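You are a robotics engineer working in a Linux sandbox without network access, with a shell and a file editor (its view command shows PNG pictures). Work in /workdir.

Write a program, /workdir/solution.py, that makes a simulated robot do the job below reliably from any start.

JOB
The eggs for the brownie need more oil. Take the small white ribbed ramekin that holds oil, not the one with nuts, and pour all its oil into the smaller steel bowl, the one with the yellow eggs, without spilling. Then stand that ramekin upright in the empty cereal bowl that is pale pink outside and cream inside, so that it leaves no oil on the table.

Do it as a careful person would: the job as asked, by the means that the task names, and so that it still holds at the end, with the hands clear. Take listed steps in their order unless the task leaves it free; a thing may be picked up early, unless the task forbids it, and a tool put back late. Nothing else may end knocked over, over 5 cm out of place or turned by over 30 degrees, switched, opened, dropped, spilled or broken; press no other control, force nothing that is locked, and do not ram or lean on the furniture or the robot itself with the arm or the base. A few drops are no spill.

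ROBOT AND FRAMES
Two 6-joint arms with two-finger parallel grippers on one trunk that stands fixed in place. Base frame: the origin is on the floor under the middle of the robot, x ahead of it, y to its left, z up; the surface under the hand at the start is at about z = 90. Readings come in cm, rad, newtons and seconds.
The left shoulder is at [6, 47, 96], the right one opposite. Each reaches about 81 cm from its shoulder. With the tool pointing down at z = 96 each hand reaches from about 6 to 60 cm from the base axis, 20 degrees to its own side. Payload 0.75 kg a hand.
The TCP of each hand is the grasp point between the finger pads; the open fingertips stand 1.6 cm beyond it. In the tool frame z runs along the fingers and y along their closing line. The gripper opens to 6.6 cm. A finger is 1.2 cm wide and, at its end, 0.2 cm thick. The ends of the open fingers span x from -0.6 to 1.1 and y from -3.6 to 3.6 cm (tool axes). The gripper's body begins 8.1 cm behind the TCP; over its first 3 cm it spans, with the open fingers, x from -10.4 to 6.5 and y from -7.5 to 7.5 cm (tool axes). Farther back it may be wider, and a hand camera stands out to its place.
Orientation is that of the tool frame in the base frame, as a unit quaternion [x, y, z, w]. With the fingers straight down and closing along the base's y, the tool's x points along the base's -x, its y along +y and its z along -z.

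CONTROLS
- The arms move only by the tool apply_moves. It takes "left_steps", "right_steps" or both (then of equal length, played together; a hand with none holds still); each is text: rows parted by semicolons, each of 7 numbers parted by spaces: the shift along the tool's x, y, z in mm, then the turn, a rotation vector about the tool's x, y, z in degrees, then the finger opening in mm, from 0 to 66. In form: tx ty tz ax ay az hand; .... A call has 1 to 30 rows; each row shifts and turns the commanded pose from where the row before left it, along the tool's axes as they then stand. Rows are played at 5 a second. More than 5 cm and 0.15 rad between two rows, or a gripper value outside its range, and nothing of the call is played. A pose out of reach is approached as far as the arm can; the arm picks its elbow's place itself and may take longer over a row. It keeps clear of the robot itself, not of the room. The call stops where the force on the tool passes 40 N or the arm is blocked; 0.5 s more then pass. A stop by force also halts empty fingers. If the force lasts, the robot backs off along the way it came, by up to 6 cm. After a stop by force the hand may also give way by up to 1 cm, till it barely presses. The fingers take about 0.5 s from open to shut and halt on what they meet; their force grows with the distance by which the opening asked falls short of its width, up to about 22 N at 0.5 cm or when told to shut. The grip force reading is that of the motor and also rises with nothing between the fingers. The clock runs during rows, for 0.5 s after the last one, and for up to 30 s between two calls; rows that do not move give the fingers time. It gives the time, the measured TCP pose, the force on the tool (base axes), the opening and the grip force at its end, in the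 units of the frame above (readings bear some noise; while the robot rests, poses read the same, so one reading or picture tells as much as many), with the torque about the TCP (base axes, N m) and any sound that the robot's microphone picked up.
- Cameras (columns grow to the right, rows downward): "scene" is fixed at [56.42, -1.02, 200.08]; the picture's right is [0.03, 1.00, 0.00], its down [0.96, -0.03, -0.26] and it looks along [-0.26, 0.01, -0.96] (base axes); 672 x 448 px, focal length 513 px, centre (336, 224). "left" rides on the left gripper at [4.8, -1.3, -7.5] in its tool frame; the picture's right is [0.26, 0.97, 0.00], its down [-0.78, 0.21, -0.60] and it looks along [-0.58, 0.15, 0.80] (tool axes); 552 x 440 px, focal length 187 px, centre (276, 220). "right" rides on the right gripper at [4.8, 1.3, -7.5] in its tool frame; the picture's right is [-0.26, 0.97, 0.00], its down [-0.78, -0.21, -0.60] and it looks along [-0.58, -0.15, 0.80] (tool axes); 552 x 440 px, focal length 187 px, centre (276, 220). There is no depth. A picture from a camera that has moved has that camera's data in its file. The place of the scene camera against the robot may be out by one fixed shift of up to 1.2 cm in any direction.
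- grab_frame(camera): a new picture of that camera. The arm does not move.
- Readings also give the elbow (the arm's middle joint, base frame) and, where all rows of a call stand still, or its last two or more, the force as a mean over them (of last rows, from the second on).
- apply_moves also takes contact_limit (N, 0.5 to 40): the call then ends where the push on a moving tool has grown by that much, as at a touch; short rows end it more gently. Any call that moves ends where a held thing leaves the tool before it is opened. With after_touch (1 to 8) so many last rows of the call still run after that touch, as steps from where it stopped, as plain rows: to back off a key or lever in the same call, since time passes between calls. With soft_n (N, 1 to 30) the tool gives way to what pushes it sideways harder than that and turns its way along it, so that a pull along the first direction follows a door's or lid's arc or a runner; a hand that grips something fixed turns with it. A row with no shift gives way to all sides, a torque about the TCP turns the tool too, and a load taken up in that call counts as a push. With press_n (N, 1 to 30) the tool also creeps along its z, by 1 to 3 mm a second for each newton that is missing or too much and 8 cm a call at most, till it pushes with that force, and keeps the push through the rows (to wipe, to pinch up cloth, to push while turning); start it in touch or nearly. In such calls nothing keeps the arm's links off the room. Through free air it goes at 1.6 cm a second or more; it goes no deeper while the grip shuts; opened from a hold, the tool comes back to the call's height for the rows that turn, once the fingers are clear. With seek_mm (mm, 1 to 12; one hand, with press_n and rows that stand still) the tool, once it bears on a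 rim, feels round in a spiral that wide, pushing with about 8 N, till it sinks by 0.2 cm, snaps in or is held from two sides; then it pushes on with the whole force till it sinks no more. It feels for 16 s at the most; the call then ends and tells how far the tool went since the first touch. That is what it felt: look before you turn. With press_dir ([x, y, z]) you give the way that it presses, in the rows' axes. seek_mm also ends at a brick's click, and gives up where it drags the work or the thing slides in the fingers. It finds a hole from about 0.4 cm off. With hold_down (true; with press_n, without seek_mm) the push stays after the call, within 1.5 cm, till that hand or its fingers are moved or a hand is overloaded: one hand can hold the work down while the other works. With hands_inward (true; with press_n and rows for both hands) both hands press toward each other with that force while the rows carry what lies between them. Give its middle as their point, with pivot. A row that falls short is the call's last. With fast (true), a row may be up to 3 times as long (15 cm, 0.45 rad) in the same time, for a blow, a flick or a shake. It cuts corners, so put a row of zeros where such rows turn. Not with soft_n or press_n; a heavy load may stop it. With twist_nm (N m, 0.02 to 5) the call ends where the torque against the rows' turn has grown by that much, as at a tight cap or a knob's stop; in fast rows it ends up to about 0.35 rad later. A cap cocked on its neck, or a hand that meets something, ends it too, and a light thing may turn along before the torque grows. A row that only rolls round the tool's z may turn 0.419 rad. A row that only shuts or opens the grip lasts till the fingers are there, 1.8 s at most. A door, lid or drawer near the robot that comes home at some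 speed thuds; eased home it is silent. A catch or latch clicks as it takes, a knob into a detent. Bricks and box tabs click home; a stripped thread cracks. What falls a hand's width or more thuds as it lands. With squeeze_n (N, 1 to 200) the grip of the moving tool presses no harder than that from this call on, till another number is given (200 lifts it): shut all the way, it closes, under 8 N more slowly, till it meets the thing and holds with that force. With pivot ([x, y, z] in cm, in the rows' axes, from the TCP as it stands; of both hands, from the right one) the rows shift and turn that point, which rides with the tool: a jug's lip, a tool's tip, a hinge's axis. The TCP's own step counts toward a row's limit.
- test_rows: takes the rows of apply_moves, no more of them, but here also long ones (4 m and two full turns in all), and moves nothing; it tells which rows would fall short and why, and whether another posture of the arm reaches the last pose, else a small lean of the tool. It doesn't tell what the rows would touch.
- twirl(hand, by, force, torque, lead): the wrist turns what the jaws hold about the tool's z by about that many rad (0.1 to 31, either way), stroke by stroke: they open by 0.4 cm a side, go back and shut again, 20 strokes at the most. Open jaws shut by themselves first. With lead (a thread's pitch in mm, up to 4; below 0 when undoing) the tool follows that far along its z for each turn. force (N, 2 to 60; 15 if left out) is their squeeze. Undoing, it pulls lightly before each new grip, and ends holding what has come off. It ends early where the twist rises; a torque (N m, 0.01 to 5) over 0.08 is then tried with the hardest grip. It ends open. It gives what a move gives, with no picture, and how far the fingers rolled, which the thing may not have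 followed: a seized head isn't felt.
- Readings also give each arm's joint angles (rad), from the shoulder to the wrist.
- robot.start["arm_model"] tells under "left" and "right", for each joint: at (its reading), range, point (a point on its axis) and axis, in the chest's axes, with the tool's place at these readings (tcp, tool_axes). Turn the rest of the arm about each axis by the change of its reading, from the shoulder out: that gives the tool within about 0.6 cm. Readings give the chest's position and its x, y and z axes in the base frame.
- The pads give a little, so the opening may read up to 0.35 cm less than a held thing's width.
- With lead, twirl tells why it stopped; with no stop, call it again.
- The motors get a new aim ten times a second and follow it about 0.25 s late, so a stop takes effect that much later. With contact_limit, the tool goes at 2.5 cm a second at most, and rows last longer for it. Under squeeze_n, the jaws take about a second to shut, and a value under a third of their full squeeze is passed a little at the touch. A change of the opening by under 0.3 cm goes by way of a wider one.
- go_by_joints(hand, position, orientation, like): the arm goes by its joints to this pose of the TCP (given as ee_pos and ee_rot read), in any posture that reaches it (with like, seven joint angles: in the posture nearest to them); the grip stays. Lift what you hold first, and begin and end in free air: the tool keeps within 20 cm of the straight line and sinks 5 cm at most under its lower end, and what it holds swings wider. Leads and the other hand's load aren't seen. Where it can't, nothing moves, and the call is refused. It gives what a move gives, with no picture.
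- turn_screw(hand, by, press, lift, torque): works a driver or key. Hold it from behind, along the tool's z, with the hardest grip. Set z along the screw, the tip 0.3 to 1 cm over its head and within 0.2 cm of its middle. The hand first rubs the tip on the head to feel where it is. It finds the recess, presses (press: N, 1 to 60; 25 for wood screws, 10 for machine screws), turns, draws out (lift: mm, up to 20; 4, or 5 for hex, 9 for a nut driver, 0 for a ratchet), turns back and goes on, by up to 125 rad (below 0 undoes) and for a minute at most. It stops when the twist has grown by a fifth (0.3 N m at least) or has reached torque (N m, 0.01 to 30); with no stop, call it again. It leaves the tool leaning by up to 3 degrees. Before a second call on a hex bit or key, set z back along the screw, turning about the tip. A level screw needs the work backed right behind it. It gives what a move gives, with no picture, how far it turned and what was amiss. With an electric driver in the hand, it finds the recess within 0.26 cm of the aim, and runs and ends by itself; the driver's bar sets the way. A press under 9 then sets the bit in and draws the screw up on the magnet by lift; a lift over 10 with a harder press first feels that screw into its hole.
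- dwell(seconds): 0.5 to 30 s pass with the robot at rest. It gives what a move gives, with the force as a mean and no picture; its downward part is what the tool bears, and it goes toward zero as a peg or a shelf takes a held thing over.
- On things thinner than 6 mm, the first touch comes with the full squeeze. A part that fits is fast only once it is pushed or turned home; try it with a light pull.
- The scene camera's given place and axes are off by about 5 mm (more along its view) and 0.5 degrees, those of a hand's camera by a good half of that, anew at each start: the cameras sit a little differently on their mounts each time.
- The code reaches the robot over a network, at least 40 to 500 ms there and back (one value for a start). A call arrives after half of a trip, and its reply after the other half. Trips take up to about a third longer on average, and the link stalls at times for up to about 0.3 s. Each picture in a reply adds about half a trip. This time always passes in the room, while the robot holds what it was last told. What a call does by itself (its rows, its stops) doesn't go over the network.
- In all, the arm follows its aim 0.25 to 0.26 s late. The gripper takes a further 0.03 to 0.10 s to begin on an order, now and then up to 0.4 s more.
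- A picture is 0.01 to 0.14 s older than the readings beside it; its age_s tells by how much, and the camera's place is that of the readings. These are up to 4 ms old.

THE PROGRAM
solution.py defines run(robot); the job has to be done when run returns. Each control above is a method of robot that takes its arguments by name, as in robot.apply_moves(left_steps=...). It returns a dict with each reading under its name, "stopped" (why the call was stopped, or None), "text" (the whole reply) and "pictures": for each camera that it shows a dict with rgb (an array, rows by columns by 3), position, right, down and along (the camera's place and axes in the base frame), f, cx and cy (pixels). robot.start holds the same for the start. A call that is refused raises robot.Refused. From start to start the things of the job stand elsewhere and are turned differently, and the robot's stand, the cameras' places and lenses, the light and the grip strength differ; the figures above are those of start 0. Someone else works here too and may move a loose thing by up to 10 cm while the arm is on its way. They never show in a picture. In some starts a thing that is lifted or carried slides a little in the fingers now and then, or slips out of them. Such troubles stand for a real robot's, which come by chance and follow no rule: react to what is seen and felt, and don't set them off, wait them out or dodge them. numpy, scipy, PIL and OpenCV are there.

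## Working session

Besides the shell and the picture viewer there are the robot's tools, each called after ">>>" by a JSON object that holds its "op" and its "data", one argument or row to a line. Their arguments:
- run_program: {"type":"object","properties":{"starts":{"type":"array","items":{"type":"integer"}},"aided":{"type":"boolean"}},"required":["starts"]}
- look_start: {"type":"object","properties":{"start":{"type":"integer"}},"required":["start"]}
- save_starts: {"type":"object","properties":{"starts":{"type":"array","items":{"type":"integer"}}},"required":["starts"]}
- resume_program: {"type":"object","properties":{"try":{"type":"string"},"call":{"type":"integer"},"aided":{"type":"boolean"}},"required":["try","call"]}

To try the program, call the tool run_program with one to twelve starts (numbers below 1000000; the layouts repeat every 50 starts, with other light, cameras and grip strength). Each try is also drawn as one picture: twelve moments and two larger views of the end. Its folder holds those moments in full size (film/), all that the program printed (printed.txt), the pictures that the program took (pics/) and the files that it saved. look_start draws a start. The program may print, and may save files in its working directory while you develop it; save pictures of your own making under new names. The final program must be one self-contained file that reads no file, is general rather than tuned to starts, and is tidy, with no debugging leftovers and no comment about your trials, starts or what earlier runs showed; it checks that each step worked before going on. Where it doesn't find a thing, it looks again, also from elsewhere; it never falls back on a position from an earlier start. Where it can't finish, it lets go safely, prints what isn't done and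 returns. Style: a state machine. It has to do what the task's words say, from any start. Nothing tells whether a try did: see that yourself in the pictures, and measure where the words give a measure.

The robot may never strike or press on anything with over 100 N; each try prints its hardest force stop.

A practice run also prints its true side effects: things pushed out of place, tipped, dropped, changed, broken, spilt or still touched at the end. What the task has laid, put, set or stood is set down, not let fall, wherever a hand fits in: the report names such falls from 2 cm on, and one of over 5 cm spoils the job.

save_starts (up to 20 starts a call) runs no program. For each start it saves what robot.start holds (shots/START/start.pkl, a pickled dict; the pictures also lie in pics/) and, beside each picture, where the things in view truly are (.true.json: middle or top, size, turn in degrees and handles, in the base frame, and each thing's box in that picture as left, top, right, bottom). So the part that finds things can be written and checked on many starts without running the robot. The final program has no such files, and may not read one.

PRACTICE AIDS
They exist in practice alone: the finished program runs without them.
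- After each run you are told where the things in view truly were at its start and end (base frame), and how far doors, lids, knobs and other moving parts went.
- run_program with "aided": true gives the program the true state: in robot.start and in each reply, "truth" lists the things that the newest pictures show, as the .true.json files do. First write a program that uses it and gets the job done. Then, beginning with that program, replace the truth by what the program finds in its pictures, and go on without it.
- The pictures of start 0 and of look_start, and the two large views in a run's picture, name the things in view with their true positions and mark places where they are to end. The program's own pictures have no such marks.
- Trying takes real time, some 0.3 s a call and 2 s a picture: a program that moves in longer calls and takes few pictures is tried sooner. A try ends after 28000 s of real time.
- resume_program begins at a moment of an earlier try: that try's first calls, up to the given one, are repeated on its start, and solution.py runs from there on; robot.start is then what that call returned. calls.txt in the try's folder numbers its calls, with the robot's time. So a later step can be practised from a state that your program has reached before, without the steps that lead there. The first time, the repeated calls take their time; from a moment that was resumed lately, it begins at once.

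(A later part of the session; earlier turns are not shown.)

```bash
cd /workdir && sed -n 1,520p solution.py
```

```text
"""Pour the ramekin of oil into the egg bowl, then stand the ramekin in the cereal bowl.

The ramekin is wider than the gripper opens, so the right hand pinches its wall, with the
fingers leaning away from the shoulder for reach. The scene camera finds the vessels; the hand
camera then measures them against the fingers. Lengths are in cm, in the base frame. A vessel's
frame has its origin in the middle of the rim and its z along the vessel's axis.
"""
from collections import namedtuple

import cv2
import numpy as np
from scipy.spatial.transform import Rotation

UP = np.array([0.0, 0.0, 1.0])
FINGERS_DOWN = np.diag([-1.0, 1.0, -1.0])
TABLE_Z = 90.0


class Setback(Exception):
    """A step did not work out."""


# ---------------------------------------------------------------- geometry

def unit(v):
    return v / np.maximum(np.linalg.norm(v, axis=-1, keepdims=True), 1e-9)


def turn(axis, degrees):
    return Rotation.from_rotvec(np.radians(degrees) * np.asarray(axis, float)).as_matrix()


def heading(degrees):
    return np.array([np.cos(np.radians(degrees)), np.sin(np.radians(degrees)), 0.0])


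def azimuth(v):
    return np.degrees(np.arctan2(v[1], v[0]))


def angle_between(a, b):
    return float(np.degrees(np.arccos(np.clip(a @ b, -1.0, 1.0))))


def flat_distance(a, b):
    return np.linalg.norm((a - b)[..., :2], axis=-1)


class Pose(namedtuple("Pose", "p R")):
    @property
    def axis(self):
        return self.R[:, 2]

    def __matmul__(self, other):
        return Pose(self.p + self.R @ other.p, self.R @ other.R)

    def inverse(self):
        return Pose(-self.R.T @ self.p, self.R.T)

    def place(self, points):
        return self.p + points @ self.R.T

    def shifted(self, by):
        return Pose(self.p + by, self.R)

    def step_to(self, other):
        """Shift and rotation vector, in this pose's axes, that lead to the other pose."""
        step = self.inverse() @ other
        return step.p, Rotation.from_matrix(step.R).as_rotvec()

    def toward(self, other, share):
        shift, spin = self.step_to(other)
        return self @ Pose(share * shift, Rotation.from_rotvec(share * spin).as_matrix())


def standing(centre, bearing, axis=UP):
    """The frame of a vessel with this axis, turned so that its x points along the bearing."""
    return Pose(centre, turn(unit(np.cross(UP, axis)), angle_between(UP, axis)) @ turn(UP, bearing))


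class Picture(namedtuple("Picture", "rgb camera f cx cy blocked", defaults=[None])):
    def behind(self, points):
        """The same picture, less the part that a thing with these corners blocks."""
        blocked = np.zeros(self.rgb.shape[:2], np.uint8)
        cv2.fillConvexPoly(blocked, cv2.convexHull(self.project(points).T.astype(np.int32)), 1)
        return self._replace(blocked=cv2.dilate(blocked, np.ones((9, 9))))

    def shows(self, points):
        clear = np.ones(self.rgb.shape[:2], np.uint8) if self.blocked is None else 1 - self.blocked
        return sample(clear, *self.project(points[None]))[0] > 0

    def project(self, points):
        """Pixel of each point; points behind the camera land far outside the picture."""
        right, down, depth = np.moveaxis(self.camera.inverse().place(points), -1, 0)
        scale = self.f / np.maximum(depth, 0.5)
        return np.where(depth > 0.5, [self.cx + scale * right, self.cy + scale * down], -1e3)


def sample(image, u, v, border=cv2.BORDER_CONSTANT):
    return cv2.remap(image, u.astype(np.float32), v.astype(np.float32), cv2.INTER_LINEAR,
                     borderMode=border)


# ---------------------------------------------------------------- finding vessels from above

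# A vessel: its rim's height and radius, the radii of the edges at that rim, how clearly these
# must show, and the kind of colour that must fill some share of its mouth. The empty ramekin is
# looked for at the height that it has in the cereal bowl.
Vessel = namedtuple("Vessel", "height radius edges clarity colour share")
VESSELS = {
    "full ramekin": Vessel(4.6, 4.5, (3.85, 4.45), 0.62, "olive", 0.3),
    "empty ramekin": Vessel(6.3, 4.5, (3.85, 4.45), 0.62, "pale", 0.8),
    "egg bowl": Vessel(9.6, 11.0, (9.9, 10.9), 0.5, "yellow", 0.12),
    "cereal bowl": Vessel(6.1, 6.75, (6.7,), 0.4, "cream", 0.6),
    "large bowl": Vessel(11.9, 14.0, (13.0, 14.0), 0.3, "brown", 0.4),
    "cake tin": Vessel(7.5, 10.5, (10.0, 10.4), 0.52, "dark", 0.8),
}


def contrast_channels(rgb):
    """Brightness, redness and yellowness, on a scale that the exposure does not change."""
    rgb = np.log(rgb.astype(np.float32) + 25.0)
    grey = rgb.mean(axis=2)
    return np.dstack([grey, 1.2 * (rgb[..., 0] - rgb[..., 1]), 1.5 * (grey - rgb[..., 2])])


def edge_field(rgb):
    """The edge direction at each pixel as a doubled angle; faint and strong edges count alike."""
    smooth = cv2.GaussianBlur(contrast_channels(rgb), (0, 0), 0.8) / 32.0
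    du, dv = cv2.Scharr(smooth, -1, 1, 0), cv2.Scharr(smooth, -1, 0, 1)
    uu, vv, uv = (product.sum(axis=2) for product in (du * du, dv * dv, du * dv))
    return np.array([uu - vv, 2 * uv]) / (uu + vv + 0.012 ** 2)


def ring_kernels(radii):
    half = int(max(radii)) + 4
    v, u = np.mgrid[-half:half + 1, -half:half + 1]
    distance, angle = np.hypot(u, v), np.arctan2(v, u)
    ring = sum(np.exp(-0.5 * ((distance - radius) / 0.6) ** 2) for radius in radii)
    return np.array([np.cos(2 * angle), np.sin(2 * angle)]) * ring / ring.sum()


def rim_candidates(picture, vessel, count=6, cell=0.2):
    """The places where the picture best shows a level circle like this vessel's rim."""
    x, y = np.mgrid[10.0:90.0:cell, -65.0:65.0:cell]
    grid = np.dstack([x, y, np.full_like(x, TABLE_Z + vessel.height)])
    pixels = picture.project(grid)
    field = edge_field(sample(picture.rgb, *pixels, cv2.BORDER_REPLICATE))
    field *= sample(np.ones(picture.rgb.shape[:2], np.float32), *pixels)
    clarity = sum(cv2.filter2D(part, -1, kernel, borderType=cv2.BORDER_CONSTANT)
                  for part, kernel in zip(field, ring_kernels(np.array(vessel.edges) / cell)))
    for _ in range(count):
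        row, column = np.unravel_index(np.argmax(clarity), clarity.shape)
        yield grid[row, column], float(clarity[row, column])
        cv2.circle(clarity, (int(column), int(row)), int(0.7 * vessel.radius / cell), -1.0, -1)


def table_colour(picture):
    """The colour of the bare white table, which tells the camera's brightness and cast."""
    x, y = np.mgrid[32.0:75.0, -50.0:50.0]
    pixels = picture.project(np.dstack([x, y, np.full_like(x, TABLE_Z)]))
    colours = sample(picture.rgb, *pixels).reshape(-1, 3).astype(float)
    colours = colours[colours.min(axis=1) > 0.75 * colours.max(axis=1)]
    if len(colours) < 20:
        return np.full(3, 190.0)
    light = colours.sum(axis=1)
    return np.median(colours[light >= 0.8 * np.percentile(light, 90)], axis=0)


def mouth_colours(picture, pose, radius):
    """The share of a vessel's mouth that shows each kind of colour."""
    r, a = np.meshgrid(0.8 * radius * np.sqrt(np.linspace(0.02, 1, 14)), np.linspace(0, 6.13, 40))
    pixels = picture.project(pose.place(np.dstack([r * np.cos(a), r * np.sin(a), 0 * r])))
    colours = sample(picture.rgb, *pixels).reshape(-1, 3) / table_colour(picture)
    red, green, blue = colours[colours.sum(axis=1) > 0].T
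    kinds = {
        "olive": (blue < 0.86 * green) & (blue > 0.4 * green) & (abs(red - green) < 0.13 * green),
        "yellow": (blue < 0.45 * green) & (red > 0.98 * green) & (red < 1.55 * green),
        "brown": (red > 1.2 * green) & (blue > 0.5 * green),
        "cream": (green > 0.62) & (blue > 0.8 * green) & (blue < 0.99 * red),
        "pale": (green > 0.5) & (blue > 0.88 * green) & (red < 1.12 * green),
        "dark": (green < 0.55) & (blue > 0.88 * green) & (red < 1.12 * green),
    }
    return {kind: mask.sum() / max(len(mask), 1) for kind, mask in kinds.items()}


def find(picture, name, last_seen=None):
    """The middle of the vessel's rim, or None. Where it was last seen, part of the rim will do."""
    vessel = VESSELS[name]
    for centre, clarity in rim_candidates(picture, vessel):
        if last_seen is not None and flat_distance(centre, last_seen) < 0.7 and clarity > 0.25:
            return centre
        if clarity > vessel.clarity:
            colours = mouth_colours(picture, standing(centre, 0.0), vessel.radius)
            if colours[vessel.colour] > vessel.share:
                return centre
    return None


# ---------------------------------------------------------------- measuring with the hand camera

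# The shade of an edge tells how its inner side differs from its outer side.
LESS_RED, LIGHTER, ANY, DARKER = -2, -1, 0, 1
SHADES, DIRECTIONS = 5, 12


class Arc(namedtuple("Arc", "radius height rounding span shade count")):
    """A level edge of a vessel. Its span counts in degrees either way from the point nearest the
    eye; a rounded edge shows that much toward the middle."""

    def points(self, eye):
        half = np.linspace(*self.span, 2 * self.count + 1)[1::2]
        for angle in azimuth(eye) + np.r_[-half, half]:
            point, along = self.radius * heading(angle) + self.height * UP, heading(angle + 90)
            yield point + self.rounding * unit(np.cross(eye - point, along)), along, self.shade


class Wall(namedtuple("Wall", "radius top bottom count")):
    """The two upright edges that a round wall shows to the eye."""

    def points(self, eye):
        aside = np.degrees(np.arccos(min(self.radius / np.hypot(*eye[:2]), 1.0)))
        for angle in (azimuth(eye) - aside, azimuth(eye) + aside):
            for height in np.linspace(self.top, self.bottom, self.count):
                yield self.radius * heading(angle) + height * UP, UP, ANY


class FingerEdge(namedtuple("FingerEdge", "begin end")):
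    """A straight edge of the open finger on the tool's +y side, and its twin on the other."""

    def points(self, eye):
        ends = np.array(self)
        for begin, end in (ends, ends[::-1] * [1, -1, 1]):
            for point in np.linspace(begin, end, 12)[1:-1]:
                yield point, unit(end - begin), DARKER


NEAR_LIP = Arc(4.22, -0.28, 0.28, (0, 50), DARKER, 16)
FAR_LIP = Arc(4.15, -0.05, 0.10, (60, 180), DARKER, 10)
OUTER_LIP = Arc(4.28, -0.17, -0.17, (62, 180), ANY, 16)
COLLAR = Arc(4.41, -0.91, 0.0, (0, 45), ANY, 10)
FOOT = Arc(4.32, -4.56, 0.0, (0, 55), LIGHTER, 14)
OIL = Arc(4.01, -3.23, 0.0, (100, 180), DARKER, 12)
RAMEKIN_WALLS = (Wall(4.47, -0.3, -0.75, 6), Wall(4.33, -1.4, -4.2, 10))
PINK_LIP = Arc(6.55, -0.06, 0.0, (0, 70), LESS_RED, 28)
CREAM_LIP = Arc(6.55, -0.15, -0.15, (70, 150), ANY, 12)
FLOOR = Arc(3.07, -5.32, 0.0, (0, 180), ANY, 14)
OUTLINES = {
    "full ramekin": (NEAR_LIP, FAR_LIP, OUTER_LIP, COLLAR, *RAMEKIN_WALLS, FOOT, OIL),
    "empty ramekin": (NEAR_LIP, FAR_LIP, OUTER_LIP, COLLAR, *RAMEKIN_WALLS, FOOT),
    "held ramekin": (NEAR_LIP, OUTER_LIP._replace(span=(58, 130)), COLLAR, *RAMEKIN_WALLS,
                     FOOT._replace(span=(0, 62), shade=ANY, count=20)),
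    "cereal bowl": (PINK_LIP, CREAM_LIP, FLOOR),
    "fingers": (FingerEdge((1.51, 4.91, -1.64), (0.91, 3.30, 1.60)),
                FingerEdge((0.91, 3.30, 1.60), (-0.11, 3.30, 1.60)),
                FingerEdge((-0.11, 3.30, 1.60), (-2.38, 3.93, -4.73)),
                FingerEdge((1.17, 3.96, -4.45), (1.86, 4.04, -5.18)),
                FingerEdge((1.88, 4.13, -5.52), (1.03, 4.10, -5.54)),
                FingerEdge((-1.86, 4.08, -6.02), (-1.86, 4.08, -6.47))),
}
Sighting = namedtuple("Sighting", "pose score")
# How far off a guess tends to be: cm along, then degrees about, the x, y and z of the thing.
ROUGH = np.array([1.2, 1.2, 1.2, 3.5, 3.5, 0.01])
CLOSE = np.array([0.55, 0.55, 0.55, 4.0, 4.0, 0.01])
IN_FINGERS = np.array([0.3, 0.25, 0.7, 3.0, 7.0, 0.01])
ON_MOUNT = np.full(6, 0.45)


def edge_maps(rgb, softness):
    """Maps of the sharp edges, one for each direction and shade, stacked top to bottom."""
    channels = contrast_channels(rgb)
    v, u = np.mgrid[-6:7, -6:7]
    maps = []
    for angle in np.arange(DIRECTIONS) * np.pi / DIRECTIONS:
        along, across = u * np.cos(angle) + v * np.sin(angle), v * np.cos(angle) - u * np.sin(angle)
        slope = across * np.exp(-0.5 * ((across / 0.9) ** 2 + (along / 2.5) ** 2))
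        flanks = np.exp(-0.5 * ((np.abs(across) - 3.0) ** 2 + along ** 2))
        rise = cv2.filter2D(channels, -1, slope / np.sum(slope * across))
        lighter, redder, edge = rise[..., 0], rise[..., 1], np.linalg.norm(rise, axis=2)
        edge -= 0.8 * cv2.filter2D(edge, -1, flanks / flanks.sum())
        maps += [redder, edge * (lighter < 0), edge, edge * (lighter > 0), -redder]
    maps = np.maximum(np.vstack(maps), 0.0)
    return maps / (maps + softness)


class Template:
    """An outline laid into a picture at some pose, to be tried at small changes of that pose."""

    def __init__(self, picture, outline, pose):
        self.picture, self.pose = picture, pose
        eye = pose.inverse().place(picture.camera.p)
        marks = [mark for edge in outline for mark in edge.points(eye)]
        self.points, along, shades = (np.array(column) for column in zip(*marks))
        here, ahead = (picture.project(pose.place(self.points + by * along)) for by in (0.0, 0.05))
        sector = np.round(azimuth(ahead - here) * DIRECTIONS / 180)
        reverse, direction = np.divmod(sector, DIRECTIONS)
        self.layers = SHADES * direction + SHADES // 2 + np.where(reverse % 2, -shades, shades)
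        shown = picture.shows(pose.place(self.points))
        self.weights = shown / max(shown.sum(), 0.5 * len(shown))

    def scores(self, maps, changes):
        """How well the picture bears out each change (a shift in cm and a turn in degrees)."""
        points = self.points @ turn(changes[:, 3:], 1.0).transpose(0, 2, 1) + changes[:, None, :3]
        u, v = self.picture.project(self.pose.place(points))
        rows = len(self.picture.rgb)
        return (sample(maps, u, v + self.layers * rows) * (v > 0) * (v < rows - 1)) @ self.weights

    def changed(self, change):
        return self.pose @ Pose(change[:3], turn(change[3:], 1.0))


def fit(picture, outline, pose, spread, softness):
    """The pose near this one at which the outline best matches the picture's edges."""
    sharp = edge_maps(picture.rgb, softness)
    coarse, medium, fine = (cv2.GaussianBlur(cv2.dilate(sharp, np.ones((size, size))), (0, 0), blur)
                            for size, blur in ((5, 2.5), (3, 1.4), (1, 1.0)))
    random = np.random.default_rng(0)
    template = Template(picture, outline, pose)

    def best_of(changes, maps, count):
        rating = template.scores(maps, changes) - 0.001 * np.sum((changes / spread) ** 2, axis=1)
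        return changes[np.argsort(-rating)[:count]]

    def climb(maps, change, scatter, rounds=8):
        cover = np.diag(np.minimum(scatter * np.repeat([1, 8], 3), spread) ** 2)
        for _ in range(rounds):
            best = best_of(random.multivariate_normal(change, cover, 160), maps, 16)
            cover = 0.2 * cover + 0.8 * (best - change).T @ (best - change) / len(best)
            change = best.mean(axis=0)
        return change

    seeds = best_of(random.normal(size=(12000, 6)) * spread, coarse, 12)
    peaks = np.array([climb(fine, climb(medium, seed, 0.3), 0.12) for seed in seeds])
    template = Template(picture, outline, template.changed(best_of(peaks, fine, 1)[0]))
    change = climb(fine, np.zeros(6), 0.1, rounds=12)
    return Sighting(template.changed(change), float(template.scores(sharp, change[None])[0]))


def measure(picture, name, pose, spread, least_score=0.4):
    """A vessel's pose, from a guess that is off by about that spread."""
    best = Sighting(None, least_score)
    for wider in (1.0, 1.5, 2.2):
        seen = fit(picture, OUTLINES[name], pose, wider * spread, softness=0.01)
        shift, spin = pose.step_to(seen.pose)
        change = np.r_[shift, np.degrees(spin[:2]), 0.0]
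        if seen.score > best.score and np.all(np.abs(change) < 4 * spread):
            best = seen
        if best.score > 0.55:
            break
    if best.pose is None:
        raise Setback(f"the hand camera does not show the {name} where it should be")
    return best.pose


class Eyes:
    """Takes pictures, and finds from the open fingers how the hand camera sits on its mount."""

    def __init__(self, robot, arm):
        self.robot, self.arm = robot, arm
        self.mount = None

    def grab(self, camera):
        frame = self.robot.grab_frame(camera=camera)["pictures"][camera]
        axes = np.array([frame["right"], frame["down"], frame["along"]]).T
        pose = Pose(np.array(frame["position"]), Rotation.from_matrix(axes).as_matrix())
        return Picture(frame["rgb"], pose, frame["f"], frame["cx"], frame["cy"])

    def scene(self):
        return self.grab("scene")

    def hand(self):
        picture, tool = self.grab(self.arm.side), self.arm.pose
        if self.mount is None:
            fingers = fit(picture, OUTLINES["fingers"], tool, ON_MOUNT, softness=0.04)
            if fingers.score < 0.5:
                raise Setback("the hand camera does not show the open fingers")
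            self.mount = picture.camera.inverse() @ tool @ fingers.pose.inverse() @ picture.camera
        return picture._replace(camera=picture.camera @ self.mount)


# ---------------------------------------------------------------- moving an arm

class Arm:
    """Follows tool paths, leading each soft joint by as much as friction holds it back."""

    SHOULDER, ELBOW, WRIST = 1, 2, 4
    BENT_ELBOW = 0.95
    # The lead (rad) that each joint needs to turn backward and forward, and what a load adds.
    LEADS = np.array([[-0.003, -0.034, -0.009, -0.005, -0.011, -0.004],
                      [0.003, 0.0, 0.009, 0.005, 0.0, 0.004]])
    LOAD = np.array([[0.0, -0.016, -0.006, 0.0, -0.003, 0.0],
                     [0.0, -0.004, -0.002, 0.0, -0.003, 0.0]])

    def __init__(self, robot, side):
        self.robot, self.side = robot, side
        model = robot.start["arm_model"][side]
        chest = np.array(robot.start["chest position"])
        self.used = [i for i, axis in enumerate(model["axis"]) if any(axis)]
        self.zero = np.array(model["at"])[self.used]
        self.pivots = np.array(model["point"])[self.used] + chest
        self.axes = unit(np.array(model["axis"])[self.used])
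        self.tool = Pose(np.array(model["tcp"]) + chest,
                         Rotation.from_matrix(np.array(model["tool_axes"]).T).as_matrix())
        self.shoulder, elbow, wrist = self.pivots[[self.SHOULDER, self.ELBOW, self.WRIST]]
        self.hand_length = np.linalg.norm(self.tool.p - wrist)
        self.span = np.linalg.norm(elbow - self.shoulder) + np.linalg.norm(wrist - elbow)
        self.easy_stretch = self.span - 3.0
        self.leads, self.loaded = self.LEADS.copy(), False
        self.read(robot.start)
        self.command = self.pose
        self.opening = min(self.width, 6.6)

    def read(self, reply):
        self.pose = Pose(np.array(reply[f"{self.side}_ee_pos"]),
                         Rotation.from_quat(reply[f"{self.side}_ee_rot"]).as_matrix())
        self.joints = np.array(reply[f"{self.side}_joint angles"])[self.used]
        self.width = reply[f"{self.side}_gripper_width"]

    def forward(self, joints):
        """The tool's pose and its Jacobian, with turns weighted by the hand's length."""
        link, axes, pivots = Pose(np.zeros(3), np.eye(3)), [], []
        turns = Rotation.from_rotvec(self.axes * (joints - self.zero)[:, None]).as_matrix()
        for R, axis, pivot in zip(turns, self.axes, self.pivots):
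            axes.append(link.R @ axis)
            pivots.append(link.p + link.R @ pivot)
            link = link @ Pose(pivot - R @ pivot, R)
        tool, axes = link @ self.tool, np.array(axes)
        return tool, np.hstack([np.cross(axes, tool.p - pivots), self.hand_length * axes]).T

    def solve(self, pose, joints):
        for _ in range(40):
            tool, jacobian = self.forward(joints)
            error = np.r_[pose.p - tool.p, self.hand_length * tool.R @ tool.step_to(pose)[1]]
            if np.linalg.norm(error) < 0.002:
                break
            step = np.linalg.solve(jacobian.T @ jacobian + 0.3 * np.eye(6), jacobian.T @ error)
            joints = joints + step * min(1.0, 0.2 / np.abs(step).max())
        if np.linalg.norm(error) > 0.1:
            raise Setback("a pose is out of reach")
        return joints

    def wrist_offset(self, pose):
        return pose.p - self.hand_length * pose.axis - self.shoulder

    def stretch(self, pose):
        return np.linalg.norm(self.wrist_offset(pose))

    def at_stretch(self, pose, stretch):
        """The pose slid level toward or from the shoulder till the wrist is that far from it."""
        offset = self.wrist_offset(pose)
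        level = offset * [1, 1, 0]
        return pose.shifted(unit(level) * np.sqrt(stretch ** 2 - offset[2] ** 2) - level)

    def raised(self, pose, z):
        """The pose lifted to at least that height, and drawn in where that would strain the arm."""
        high = pose.shifted(max(z - pose.p[2], 0.0) * UP)
        limit = max(self.stretch(pose), self.span - 4.0)
        return self.at_stretch(high, min(self.stretch(high), limit))

    def leaned(self, pose):
        """The pose leaned about the fingers' closing line, as far as it takes to reach it well."""
        poses = [Pose(pose.p, pose.R @ turn([0, 1, 0], -lean)) for lean in np.arange(0, 20, 0.25)]
        return min(poses, key=lambda leaned: max(self.stretch(leaned), self.easy_stretch))

    def bearing(self, point):
        return azimuth(point - self.shoulder)

    def play(self, aims):
        """Send one row for each aim of the tool."""
        rows, command = [], self.command
        for aim in aims:
            shift, spin = command.step_to(aim)
            share = 1.0 / max(1.0, np.linalg.norm(shift) / 4.9, np.linalg.norm(spin) / 0.147)
            row = (*10 * share * shift, *np.degrees(share * spin), 10 * self.opening)
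            rows.append(" ".join(f"{value:.3f}" for value in row))
            command = command.toward(aim, share)
        reply = self.robot.apply_moves(**{f"{self.side}_steps": "; ".join(rows)})
        self.command = command
        self.read(reply)
        if reply["stopped"] or "out of reach" in reply["text"]:
            self.command = self.pose
            raise Setback(reply["stopped"] or "a move fell short")
        self.check_load()

    def wait(self, seconds):
        self.read(self.robot.dwell(seconds=seconds))
        self.check_load()

    def pinches(self):
        return 0.15 < self.width < 1.5

    def check_load(self):
        if self.loaded and not self.pinches():
            raise Setback("the fingers have lost what they held")

    def move(self, *poses, speed=12.0, spin=30.0, learn=True):
        """Pass through the poses at up to that many cm and degrees a second, easing in and out."""
        path, times, last = [self.joints], [0.0], self.pose
        for pose in poses:
            length, angle = (np.linalg.norm(part) for part in last.step_to(pose))
            count = int(max(length / 1.5, angle / 0.08)) + 1
            seconds = max(length / speed, np.degrees(angle) / spin, 1e-3)
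            for i in range(1, count + 1):
                path.append(self.solve(last.toward(pose, i / count), path[-1]))
                times.append(times[-1] + seconds / count)
            last = pose
        path = np.array(path)
        bounds = np.linspace(0, times[-1], int(times[-1] / 4.8) + 2)
        for begin, end in zip(bounds, bounds[1:]):
            count = int(np.ceil(5 * (end - begin))) + 3
            pace = np.minimum(np.minimum(np.arange(1, count + 1), np.arange(count, 0, -1)), 4)
            moments = begin + (end - begin) * np.r_[0, np.cumsum(pace)] / pace.sum()
            piece = np.array([np.interp(moments, times, joint) for joint in path.T]).T
            self.track(piece, learn and end == bounds[-1])

    def track(self, path, learn):
        """Follow a path of joint angles, and learn the leads from where the joints come to rest."""
        steps = np.diff(path, axis=0)
        ways = np.sign(steps) * (np.abs(steps) > 0.03 * np.abs(steps).max(axis=1, keepdims=True))
        leads = self.leads + self.loaded * self.LOAD
```

```bash
cd /workdir && sed -n 520,940p solution.py
```

```text
        leads = self.leads + self.loaded * self.LOAD
        aims = path[1:] + leads.mean(axis=0) + ways * np.diff(leads, axis=0) / 2
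        self.play([self.forward(joints)[0] for joints in (*aims, aims[-1])])
        for row, way in enumerate((-1, 1) if learn else ()):
            excess = np.clip(aims[-1] - self.joints - leads[row], -0.02, 0.02)
            turned = np.all(ways[-3:] == way, axis=0) & (way * (self.joints - path[0]) > 0.006)
            self.leads[row] += 0.7 * excess * (turned | (way * excess > 0))

    def miss(self, pose):
        return np.linalg.norm(self.pose.p - pose.p)

    def settle(self, pose, tolerance):
        """Go to the pose, and make up for what the readings show to be left."""
        for _ in range(3):
            self.move(pose, speed=4.0)
            if self.miss(pose) < tolerance:
                return

    def bend(self):
        """Leave a low, stretched posture upward, shoulder first and elbow second.

        With the arm nearly straight, the friction of both at once would read as a collision.
        """
        missing = self.BENT_ELBOW - self.joints[self.ELBOW]
        if missing < 0.04 or self.pose.p[2] > self.shoulder[2] + 20.0:
            return
        R = self.pose.R
        for joint, by in ((self.SHOULDER, -0.55 * missing), (self.ELBOW, missing)):
            swept = (self.forward(self.joints + np.eye(6)[joint] * by * share)[0]
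                     for share in np.linspace(0.08, 1, 12))
            path = (Pose(tool.p + self.hand_length * (R[:, 2] - tool.axis), R) for tool in swept)
            self.move(*path, speed=8.0)

    def grip(self, opening, steps=1):
        for width in np.linspace(self.opening, opening, steps + 1)[1:]:
            self.opening = width
            self.play([self.command] * 2)

    def park(self):
        """Go to this arm's own side, high over the table and out of the scene camera's way."""
        home = Pose(self.shoulder + [24.0, 0.0, 22.0], FINGERS_DOWN)
        if self.miss(home) > 6.0:
            self.move(home, speed=15.0, learn=False)


# ---------------------------------------------------------------- the job

RAMEKIN = VESSELS["full ramekin"]
# The tool in the ramekin's frame while it pinches the wall.
PINCH = Pose(np.array([0.3, 4.15, -0.7]), turn([0, 1, 0], -35.0) @ FINGERS_DOWN)
# The parts of the hand that hang lowest, in the tool frame: fingertips, knuckles and camera.
LOW_PARTS = np.array([[x, side * y, z] for side in (-1, 1)
                      for x, y, z in ((0.5, 1.6, 1.6), (2.5, 6.5, -5.5), (7.0, 3.5, -8.0))])
# The end of the fingers' rail that swings lowest in a pour.
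RAIL_END = np.array([[x, -7.5, z] for x in (-2.0, 2.0) for z in (-8.0, -10.0)])
RAMEKIN_BODY = np.array([RAMEKIN.radius * heading(angle) - depth * UP
                         for angle in range(0, 360, 15) for depth in (0.0, RAMEKIN.height)])
WIDE_OPEN = 6.6
TRAVEL_Z = TABLE_Z + 17.0
MAX_SETBACKS = 10
MAX_SEATINGS = 4


class Pour:
    """The tool's path for a pour. The wrist keeps its distance, so that the elbow stays still."""

    TILTS = (0.0, 20.0, 40.0, 60.0, 80.0, 100.0, 122.0)
    FIRST_FLOW = 2
    # At each tilt: the spout's height over the bowl's rim, how far short of the bowl's middle
    # it is, and its bearing on the ramekin's rim.
    HEIGHTS = (8.5, 7.5, 5.8, 4.5, 4.0, 4.0, 4.5)
    SHORT_BY = (3.0, 3.0, 3.0, 1.5, 1.0, 1.0, 1.0)
    SPOUTS = (-147.0, -147.0, -147.0, -126.0, -106.0, -90.0, -75.0)

    def __init__(self, arm, bowl, hold):
        self.arm, self.bowl, self.hold = arm, bowl, hold
        yaws = np.arange(15.0, -45.0, -1.0)
        needs = np.array([[arm.stretch(self.ideal(tilt, yaw)) for yaw in yaws]
                          for tilt in self.TILTS])
        # Before the oil flows, the ramekin need not be over the bowl yet.
        first = needs[:self.FIRST_FLOW] = needs[self.FIRST_FLOW]
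        self.stretch = min(np.clip(arm.span - 3.5, first.min(), first[0]), arm.span - 0.8)
        self.yaws = yaws[np.argmin(np.maximum(needs, self.stretch), axis=1)]
        spouts = np.array([(self.at(tilt) @ hold.inverse()).place(RAMEKIN.radius * self.spout(tilt))
                           for tilt in self.TILTS[self.FIRST_FLOW:]])
        self.reaches = flat_distance(spouts, bowl).max() < 0.7 * VESSELS["egg bowl"].radius

    def spout(self, tilt):
        return heading(np.interp(tilt, self.TILTS, self.SPOUTS))

    def ideal(self, tilt, yaw):
        """The tool's pose at that tilt, if the arm reached everywhere."""
        height = np.interp(tilt, self.TILTS, self.HEIGHTS)
        short_by = np.interp(tilt, self.TILTS, self.SHORT_BY)
        bearing, spout = self.arm.bearing(self.bowl), self.spout(tilt)
        R = turn(UP, bearing + yaw) @ turn(np.cross(UP, spout), tilt)
        place = standing(self.bowl, bearing).place([-short_by, 1.0, height])
        tool = Pose(place - RAMEKIN.radius * R @ spout, R) @ self.hold
        return tool.shifted(max(self.bowl[2] + 3.0 - tool.place(RAIL_END)[:, 2].min(), 0.0) * UP)

    def at(self, tilt):
        yaw = np.interp(tilt, self.TILTS, self.yaws)
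        return self.arm.at_stretch(self.ideal(tilt, yaw), self.stretch)

    def between(self, begin, end):
        tilts = np.linspace(begin, end, int(abs(end - begin) / 4) + 2)
        return [self.at(tilt) for tilt in tilts[1:]]


class Job:
    """A state machine: each state does one step, checks it, and returns the next state."""

    def __init__(self, robot):
        self.robot = robot
        self.arm, self.idle_arm = Arm(robot, "right"), Arm(robot, "left")
        self.eyes = Eyes(robot, self.arm)
        self.places = {}            # where each vessel was last seen from above
        self.offset = np.zeros(3)   # from such a place to where the arm's readings have it
        self.stand = None           # where the ramekin stands, or last stood
        self.hold = None            # the tool in the ramekin's frame, while it is held
        self.seat = None            # where the ramekin is to stand in the cereal bowl
        self.oily = False           # oil has run over its lip, so it would mark the table
        self.emptied = False        # it has been held mouth down over the eggs
        self.drained = False        # no oil showed in it then
        self.seated = False         # it was seen upright in the cereal bowl
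        self.setbacks = self.seatings = 0

    def run(self):
        state = self.survey
        while state:
            try:
                state = state()
            except (Setback, self.robot.Refused) as trouble:
                print(f"{state.__name__}: {trouble}")
                self.setbacks += 1
                state = self.recover if self.setbacks < MAX_SETBACKS + 4 else None
        if not self.drained:
            print("Not done: the oil has not all been poured into the egg bowl.")
        if not self.seated:
            print("Not done: the ramekin was not seen standing upright in the cereal bowl.")

    # ------------------------------------------------------------ states

    def survey(self):
        """Find the vessels with the scene camera or, failing that, with the hand camera."""
        self.idle_arm.park()
        self.withdraw()
        self.arm.grip(WIDE_OPEN)
        needed = {self.ramekin_name} | (set() if self.emptied else {"egg bowl", "cereal bowl"})
        others = {name for name in VESSELS if "ramekin" not in name}
        found = set()
        for picture in self.overviews():
            found |= {name for name in (needed | others) - found if self.spot(name, picture)}
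            if needed <= found:
                return self.approach
        raise Setback(f"no camera shows the {' or the '.join(sorted(needed - found))}")

    def approach(self):
        """Come down over the ramekin in two stages, measuring it at each."""
        centre = self.places[self.ramekin_name]
        bearing = self.best_bearing(centre)
        ramekin = standing(centre, bearing)
        self.travel(self.viewpoint(ramekin, 8.0), speed=12.0)
        ramekin = self.sight_ramekin(ramekin, bearing, ROUGH)
        self.arm.settle(self.viewpoint(ramekin, 4.5), 0.5)
        self.stand = self.sight_ramekin(ramekin, bearing, CLOSE)
        self.offset = np.clip(self.stand.p - centre, -1.8, 1.8)
        return self.grasp

    def grasp(self):
        """Lower the fingers astride the ramekin's wall, and shut them on it."""
        pinch = self.stand @ PINCH
        over = pinch.shifted(3.2 * self.stand.axis)
        self.arm.grip(1.6 if self.emptied else 3.0)
        self.arm.settle(self.arm.leaned(over), 0.4)
        if flat_distance(self.arm.pose.p, over.p) > 0.7:
            raise Setback("the fingers did not get over the ramekin's wall")
        self.arm.move(pinch.shifted(0.3 * UP), speed=3.0, learn=False)
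        if self.arm.miss(pinch) > 1.3:
            raise Setback("the fingers did not get astride the ramekin's wall")
        self.arm.settle(pinch, 0.25)
        self.arm.grip(0.0, steps=3)
        if not self.arm.pinches():
            raise Setback("the fingers did not close on the ramekin's wall")
        self.hold, self.arm.loaded = PINCH, True
        return self.lift

    def lift(self):
        """Lift the ramekin a little and, if it sits well, up to the height for travel."""
        self.arm.move(self.arm.leaned(self.arm.pose.shifted(2.5 * UP)), speed=3.0)
        self.check_hold(self.eyes.hand())
        self.rise()
        return self.aim if self.emptied else self.carry

    def carry(self):
        """Bring the ramekin to the egg bowl, and follow the bowl if it has been moved."""
        plan = self.checked_plan()
        self.travel(plan.at(0.0))
        self.relocate("egg bowl")
        return self.pour if flat_distance(self.located("egg bowl"), plan.bowl) < 1.5 else self.carry

    def pour(self):
        """Tip the ramekin slowly, stopping short of the flow to see how it sits in the fingers."""
        plan = self.plan_pour()
        self.arm.move(plan.at(0.0), *plan.between(0.0, 20.0), speed=6.0, spin=18.0)
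        for tilt in (80.0, Pour.TILTS[-1]):
            plan = self.checked_plan()
            self.oily = True
            self.arm.move(*plan.between(self.tilt, tilt), speed=6.0, spin=12.0)
        return self.drain

    def drain(self):
        """Hold the ramekin mouth down till no more oil shows in it."""
        for _ in range(4):
            self.arm.wait(5.0)
            picture = self.eyes.hand()
            self.check_hold(picture)
            if self.tilt < 105:
                raise Setback("the ramekin is not mouth down")
            self.drained = mouth_colours(picture, self.held, RAMEKIN.radius)["yellow"] < 0.02
            if self.drained:
                break
        self.emptied = True
        return self.level

    def level(self):
        """Turn the ramekin upright again along the way that it was tipped."""
        self.arm.move(*self.plan_pour().between(self.tilt, 0.0), speed=8.0, spin=32.0)
        return self.aim if self.emptied else self.recover

    def aim(self):
        """Hover over the cereal bowl, and measure it and the ramekin in the same pictures."""
        self.spot("cereal bowl", self.eyes.scene())
        centre = self.located("cereal bowl")
        bearing = self.best_bearing(centre)
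        bowl = standing(centre, bearing)
        self.travel(self.viewpoint(bowl, 9.0))
        bowl = self.sight_bowl(bowl, bearing, ROUGH)
        self.arm.settle(self.viewpoint(bowl, 6.5), 0.4)
        bowl = self.sight_bowl(bowl, bearing, CLOSE)
        self.seat = bowl.shifted(0.15 * bowl.axis)
        return self.set_down

    def set_down(self):
        """Lower the ramekin to the bottom of the cereal bowl, and let go of it there."""
        self.lower_to(self.seat)
        if self.arm.miss(self.seat @ self.hold) > 0.8:
            raise Setback("the ramekin did not get down to its seat")
        self.stand = self.held
        self.let_go()
        self.seatings += 1
        return self.verify

    def verify(self):
        """See that the ramekin stands upright at the bottom of the bowl, or else take it anew."""
        self.stand = measure(self.eyes.hand(), "empty ramekin", self.stand, CLOSE)
        self.seated = (angle_between(self.stand.axis, self.seat.axis) < 8.0
                       and self.stand.p[2] < self.seat.p[2] + 1.0)
        return self.withdraw if self.seated or self.seatings >= MAX_SEATINGS else self.grasp

    def recover(self):
        """Take the job up from what the hand now holds, or wind it down after many setbacks."""
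        spent = self.setbacks >= MAX_SETBACKS
        holding = self.hold is not None and self.arm.pinches()
        if not holding or self.arm.miss(self.stand @ self.hold) < 1.3:
            self.let_go()
            finished = spent or self.seated or self.seatings >= MAX_SEATINGS
            return self.withdraw if finished else self.survey
        if self.oily and self.tilt > 30:
            return self.level
        if spent or not self.oily:
            return self.put_back
        if not self.emptied:
            return self.carry
        self.relocate("cereal bowl")
        return self.aim

    def put_back(self):
        """Stand the ramekin where it was picked up, to take it anew or to give up."""
        if flat_distance(self.held.p, self.stand.p) > 2.0:
            self.travel((self.stand @ self.hold).shifted(7.0 * UP))
        self.lower_to(self.stand)
        self.let_go()
        return self.recover

    def withdraw(self):
        """Take the empty hand clear of everything; no state follows."""
        self.rise()
        self.arm.park()

    # ------------------------------------------------------------ what the states share

    @property
    def ramekin_name(self):
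        return "empty ramekin" if self.emptied else "full ramekin"

    @property
    def held(self):
        return self.arm.pose @ self.hold.inverse()

    @property
    def tilt(self):
        return angle_between(self.held.axis, UP)

    def located(self, name):
        return self.places[name] + self.offset

    def check_hold(self, picture):
        """See how the ramekin sits in the fingers.

        While it may still be stood on the table, a hold that has slid far is worth taking anew.
        """
        ramekin = measure(picture, "held ramekin", self.held, IN_FINGERS)
        self.hold = ramekin.inverse() @ self.arm.pose
        slid = self.hold.p[2] > 0.6 or angle_between(self.hold.axis, PINCH.axis) > 19
        if slid and not self.oily and self.setbacks < MAX_SETBACKS / 2:
            raise Setback("the ramekin has slid in the fingers")

    def overviews(self):
        yield self.eyes.scene()
        yield self.eyes.scene()
        for bearing in (20.0, 35.0, 50.0, 65.0):
            place = self.arm.shoulder + 48.0 * heading(bearing) + 20.0 * UP
            self.arm.move(Pose(place, turn(UP, bearing) @ turn([0, 1, 0], -20.0) @ FINGERS_DOWN))
            yield self.eyes.hand()

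    def spot(self, name, picture):
        """Note where the picture shows a vessel, and tell whether it does."""
        centre = find(picture, name, self.places.get(name))
        if centre is not None:
            self.places[name] = centre
        return centre is not None

    def relocate(self, name):
        """See where a bowl stands now. If the arm hides it, go aside and look again."""
        if not self.spot(name, self.eyes.scene()):
            aside = np.r_[self.arm.shoulder[:2] + [34.0, 0.0], TRAVEL_Z + 2.0]
            self.travel(standing(aside, 0.0) @ self.hold)
            if not self.spot(name, self.eyes.scene()):
                raise Setback(f"the scene camera does not show the {name}")

    def sight_ramekin(self, ramekin, bearing, spread):
        name = self.ramekin_name
        last_seen = self.places[name]
        if self.spot(name, self.eyes.scene()) and flat_distance(self.places[name], last_seen) > 1.0:
            raise Setback("the ramekin has been moved")
        ramekin = measure(self.eyes.hand(), name, ramekin, spread)
        return standing(ramekin.p, bearing, ramekin.axis)

    def sight_bowl(self, bowl, bearing, spread):
        picture = self.eyes.hand()
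        self.check_hold(picture)
        picture = picture.behind(self.held.place(RAMEKIN_BODY))
        bowl = measure(picture, "cereal bowl", bowl, spread, least_score=0.47)
        return standing(bowl.p, bearing, bowl.axis)

    def best_bearing(self, centre):
        """The bearing from which the hand, at a ramekin there, has room and reaches best."""
        def rating(bearing):
            tool = standing(centre, bearing) @ (self.hold or PINCH)
            parts = tool.place(LOW_PARTS)
            gaps = [np.maximum(flat_distance(parts, rim) - VESSELS[name].radius, (parts - rim) @ UP)
                    for name, rim in self.places.items()
                    if "ramekin" not in name and flat_distance(centre, rim) > 4.0]
            return np.min(gaps, initial=1.0), -max(self.arm.stretch(tool), self.arm.easy_stretch)

        return max(self.arm.bearing(centre) + np.array([0, -15, 15, -30, 30, -45, 45]), key=rating)

    def viewpoint(self, vessel, height):
        """The tool that high over its place at a vessel, drawn back to see the near rim."""
        hold = self.hold or PINCH
        back = 3.4 * max(hold.axis[0] - 0.36, 0.0) * (height - 4.5)
        return self.arm.leaned(vessel @ hold.shifted(np.array([-back, 0.0, height])))

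    def plan_pour(self):
        return Pour(self.arm, self.located("egg bowl"), self.hold)

    def checked_plan(self):
        self.check_hold(self.eyes.hand())
        plan = self.plan_pour()
        if not plan.reaches and self.tilt < Pour.TILTS[Pour.FIRST_FLOW]:
            raise Setback("held like this, the ramekin does not reach over the egg bowl")
        return plan

    def rise(self):
        if self.arm.pose.p[2] < TRAVEL_Z - 2.0:
            self.arm.move(self.arm.raised(self.arm.pose, TRAVEL_Z), speed=6.0)
        self.arm.bend()

    def travel(self, goal, speed=8.0):
        """Go to the pose at a height where a held ramekin clears everything on the table."""
        self.rise()
        self.arm.move(self.arm.raised(goal, TRAVEL_Z), goal, speed=speed)

    def lower_to(self, seat):
        over, near, goal = (self.arm.leaned(seat @ self.hold.shifted(height * UP))
                            for height in (3.0, 1.2, 0.0))
        self.arm.move(over, speed=4.0)
        self.arm.settle(near, 0.25)
        self.arm.move(goal, speed=2.0, learn=False)

    def let_go(self):
        """Open the fingers only a little, as there may be no more room, and draw them upward."""
        self.hold, self.arm.loaded = None, False
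        if self.arm.opening == 0.0:
            self.arm.grip(min(self.arm.width + 0.5, WIDE_OPEN))
        if self.arm.pose.p[2] < TABLE_Z + 9.0:
            self.arm.move(self.arm.leaned(self.arm.pose.shifted(5.5 * UP)), speed=3.0, learn=False)


def run(robot):
    Job(robot).run()
```

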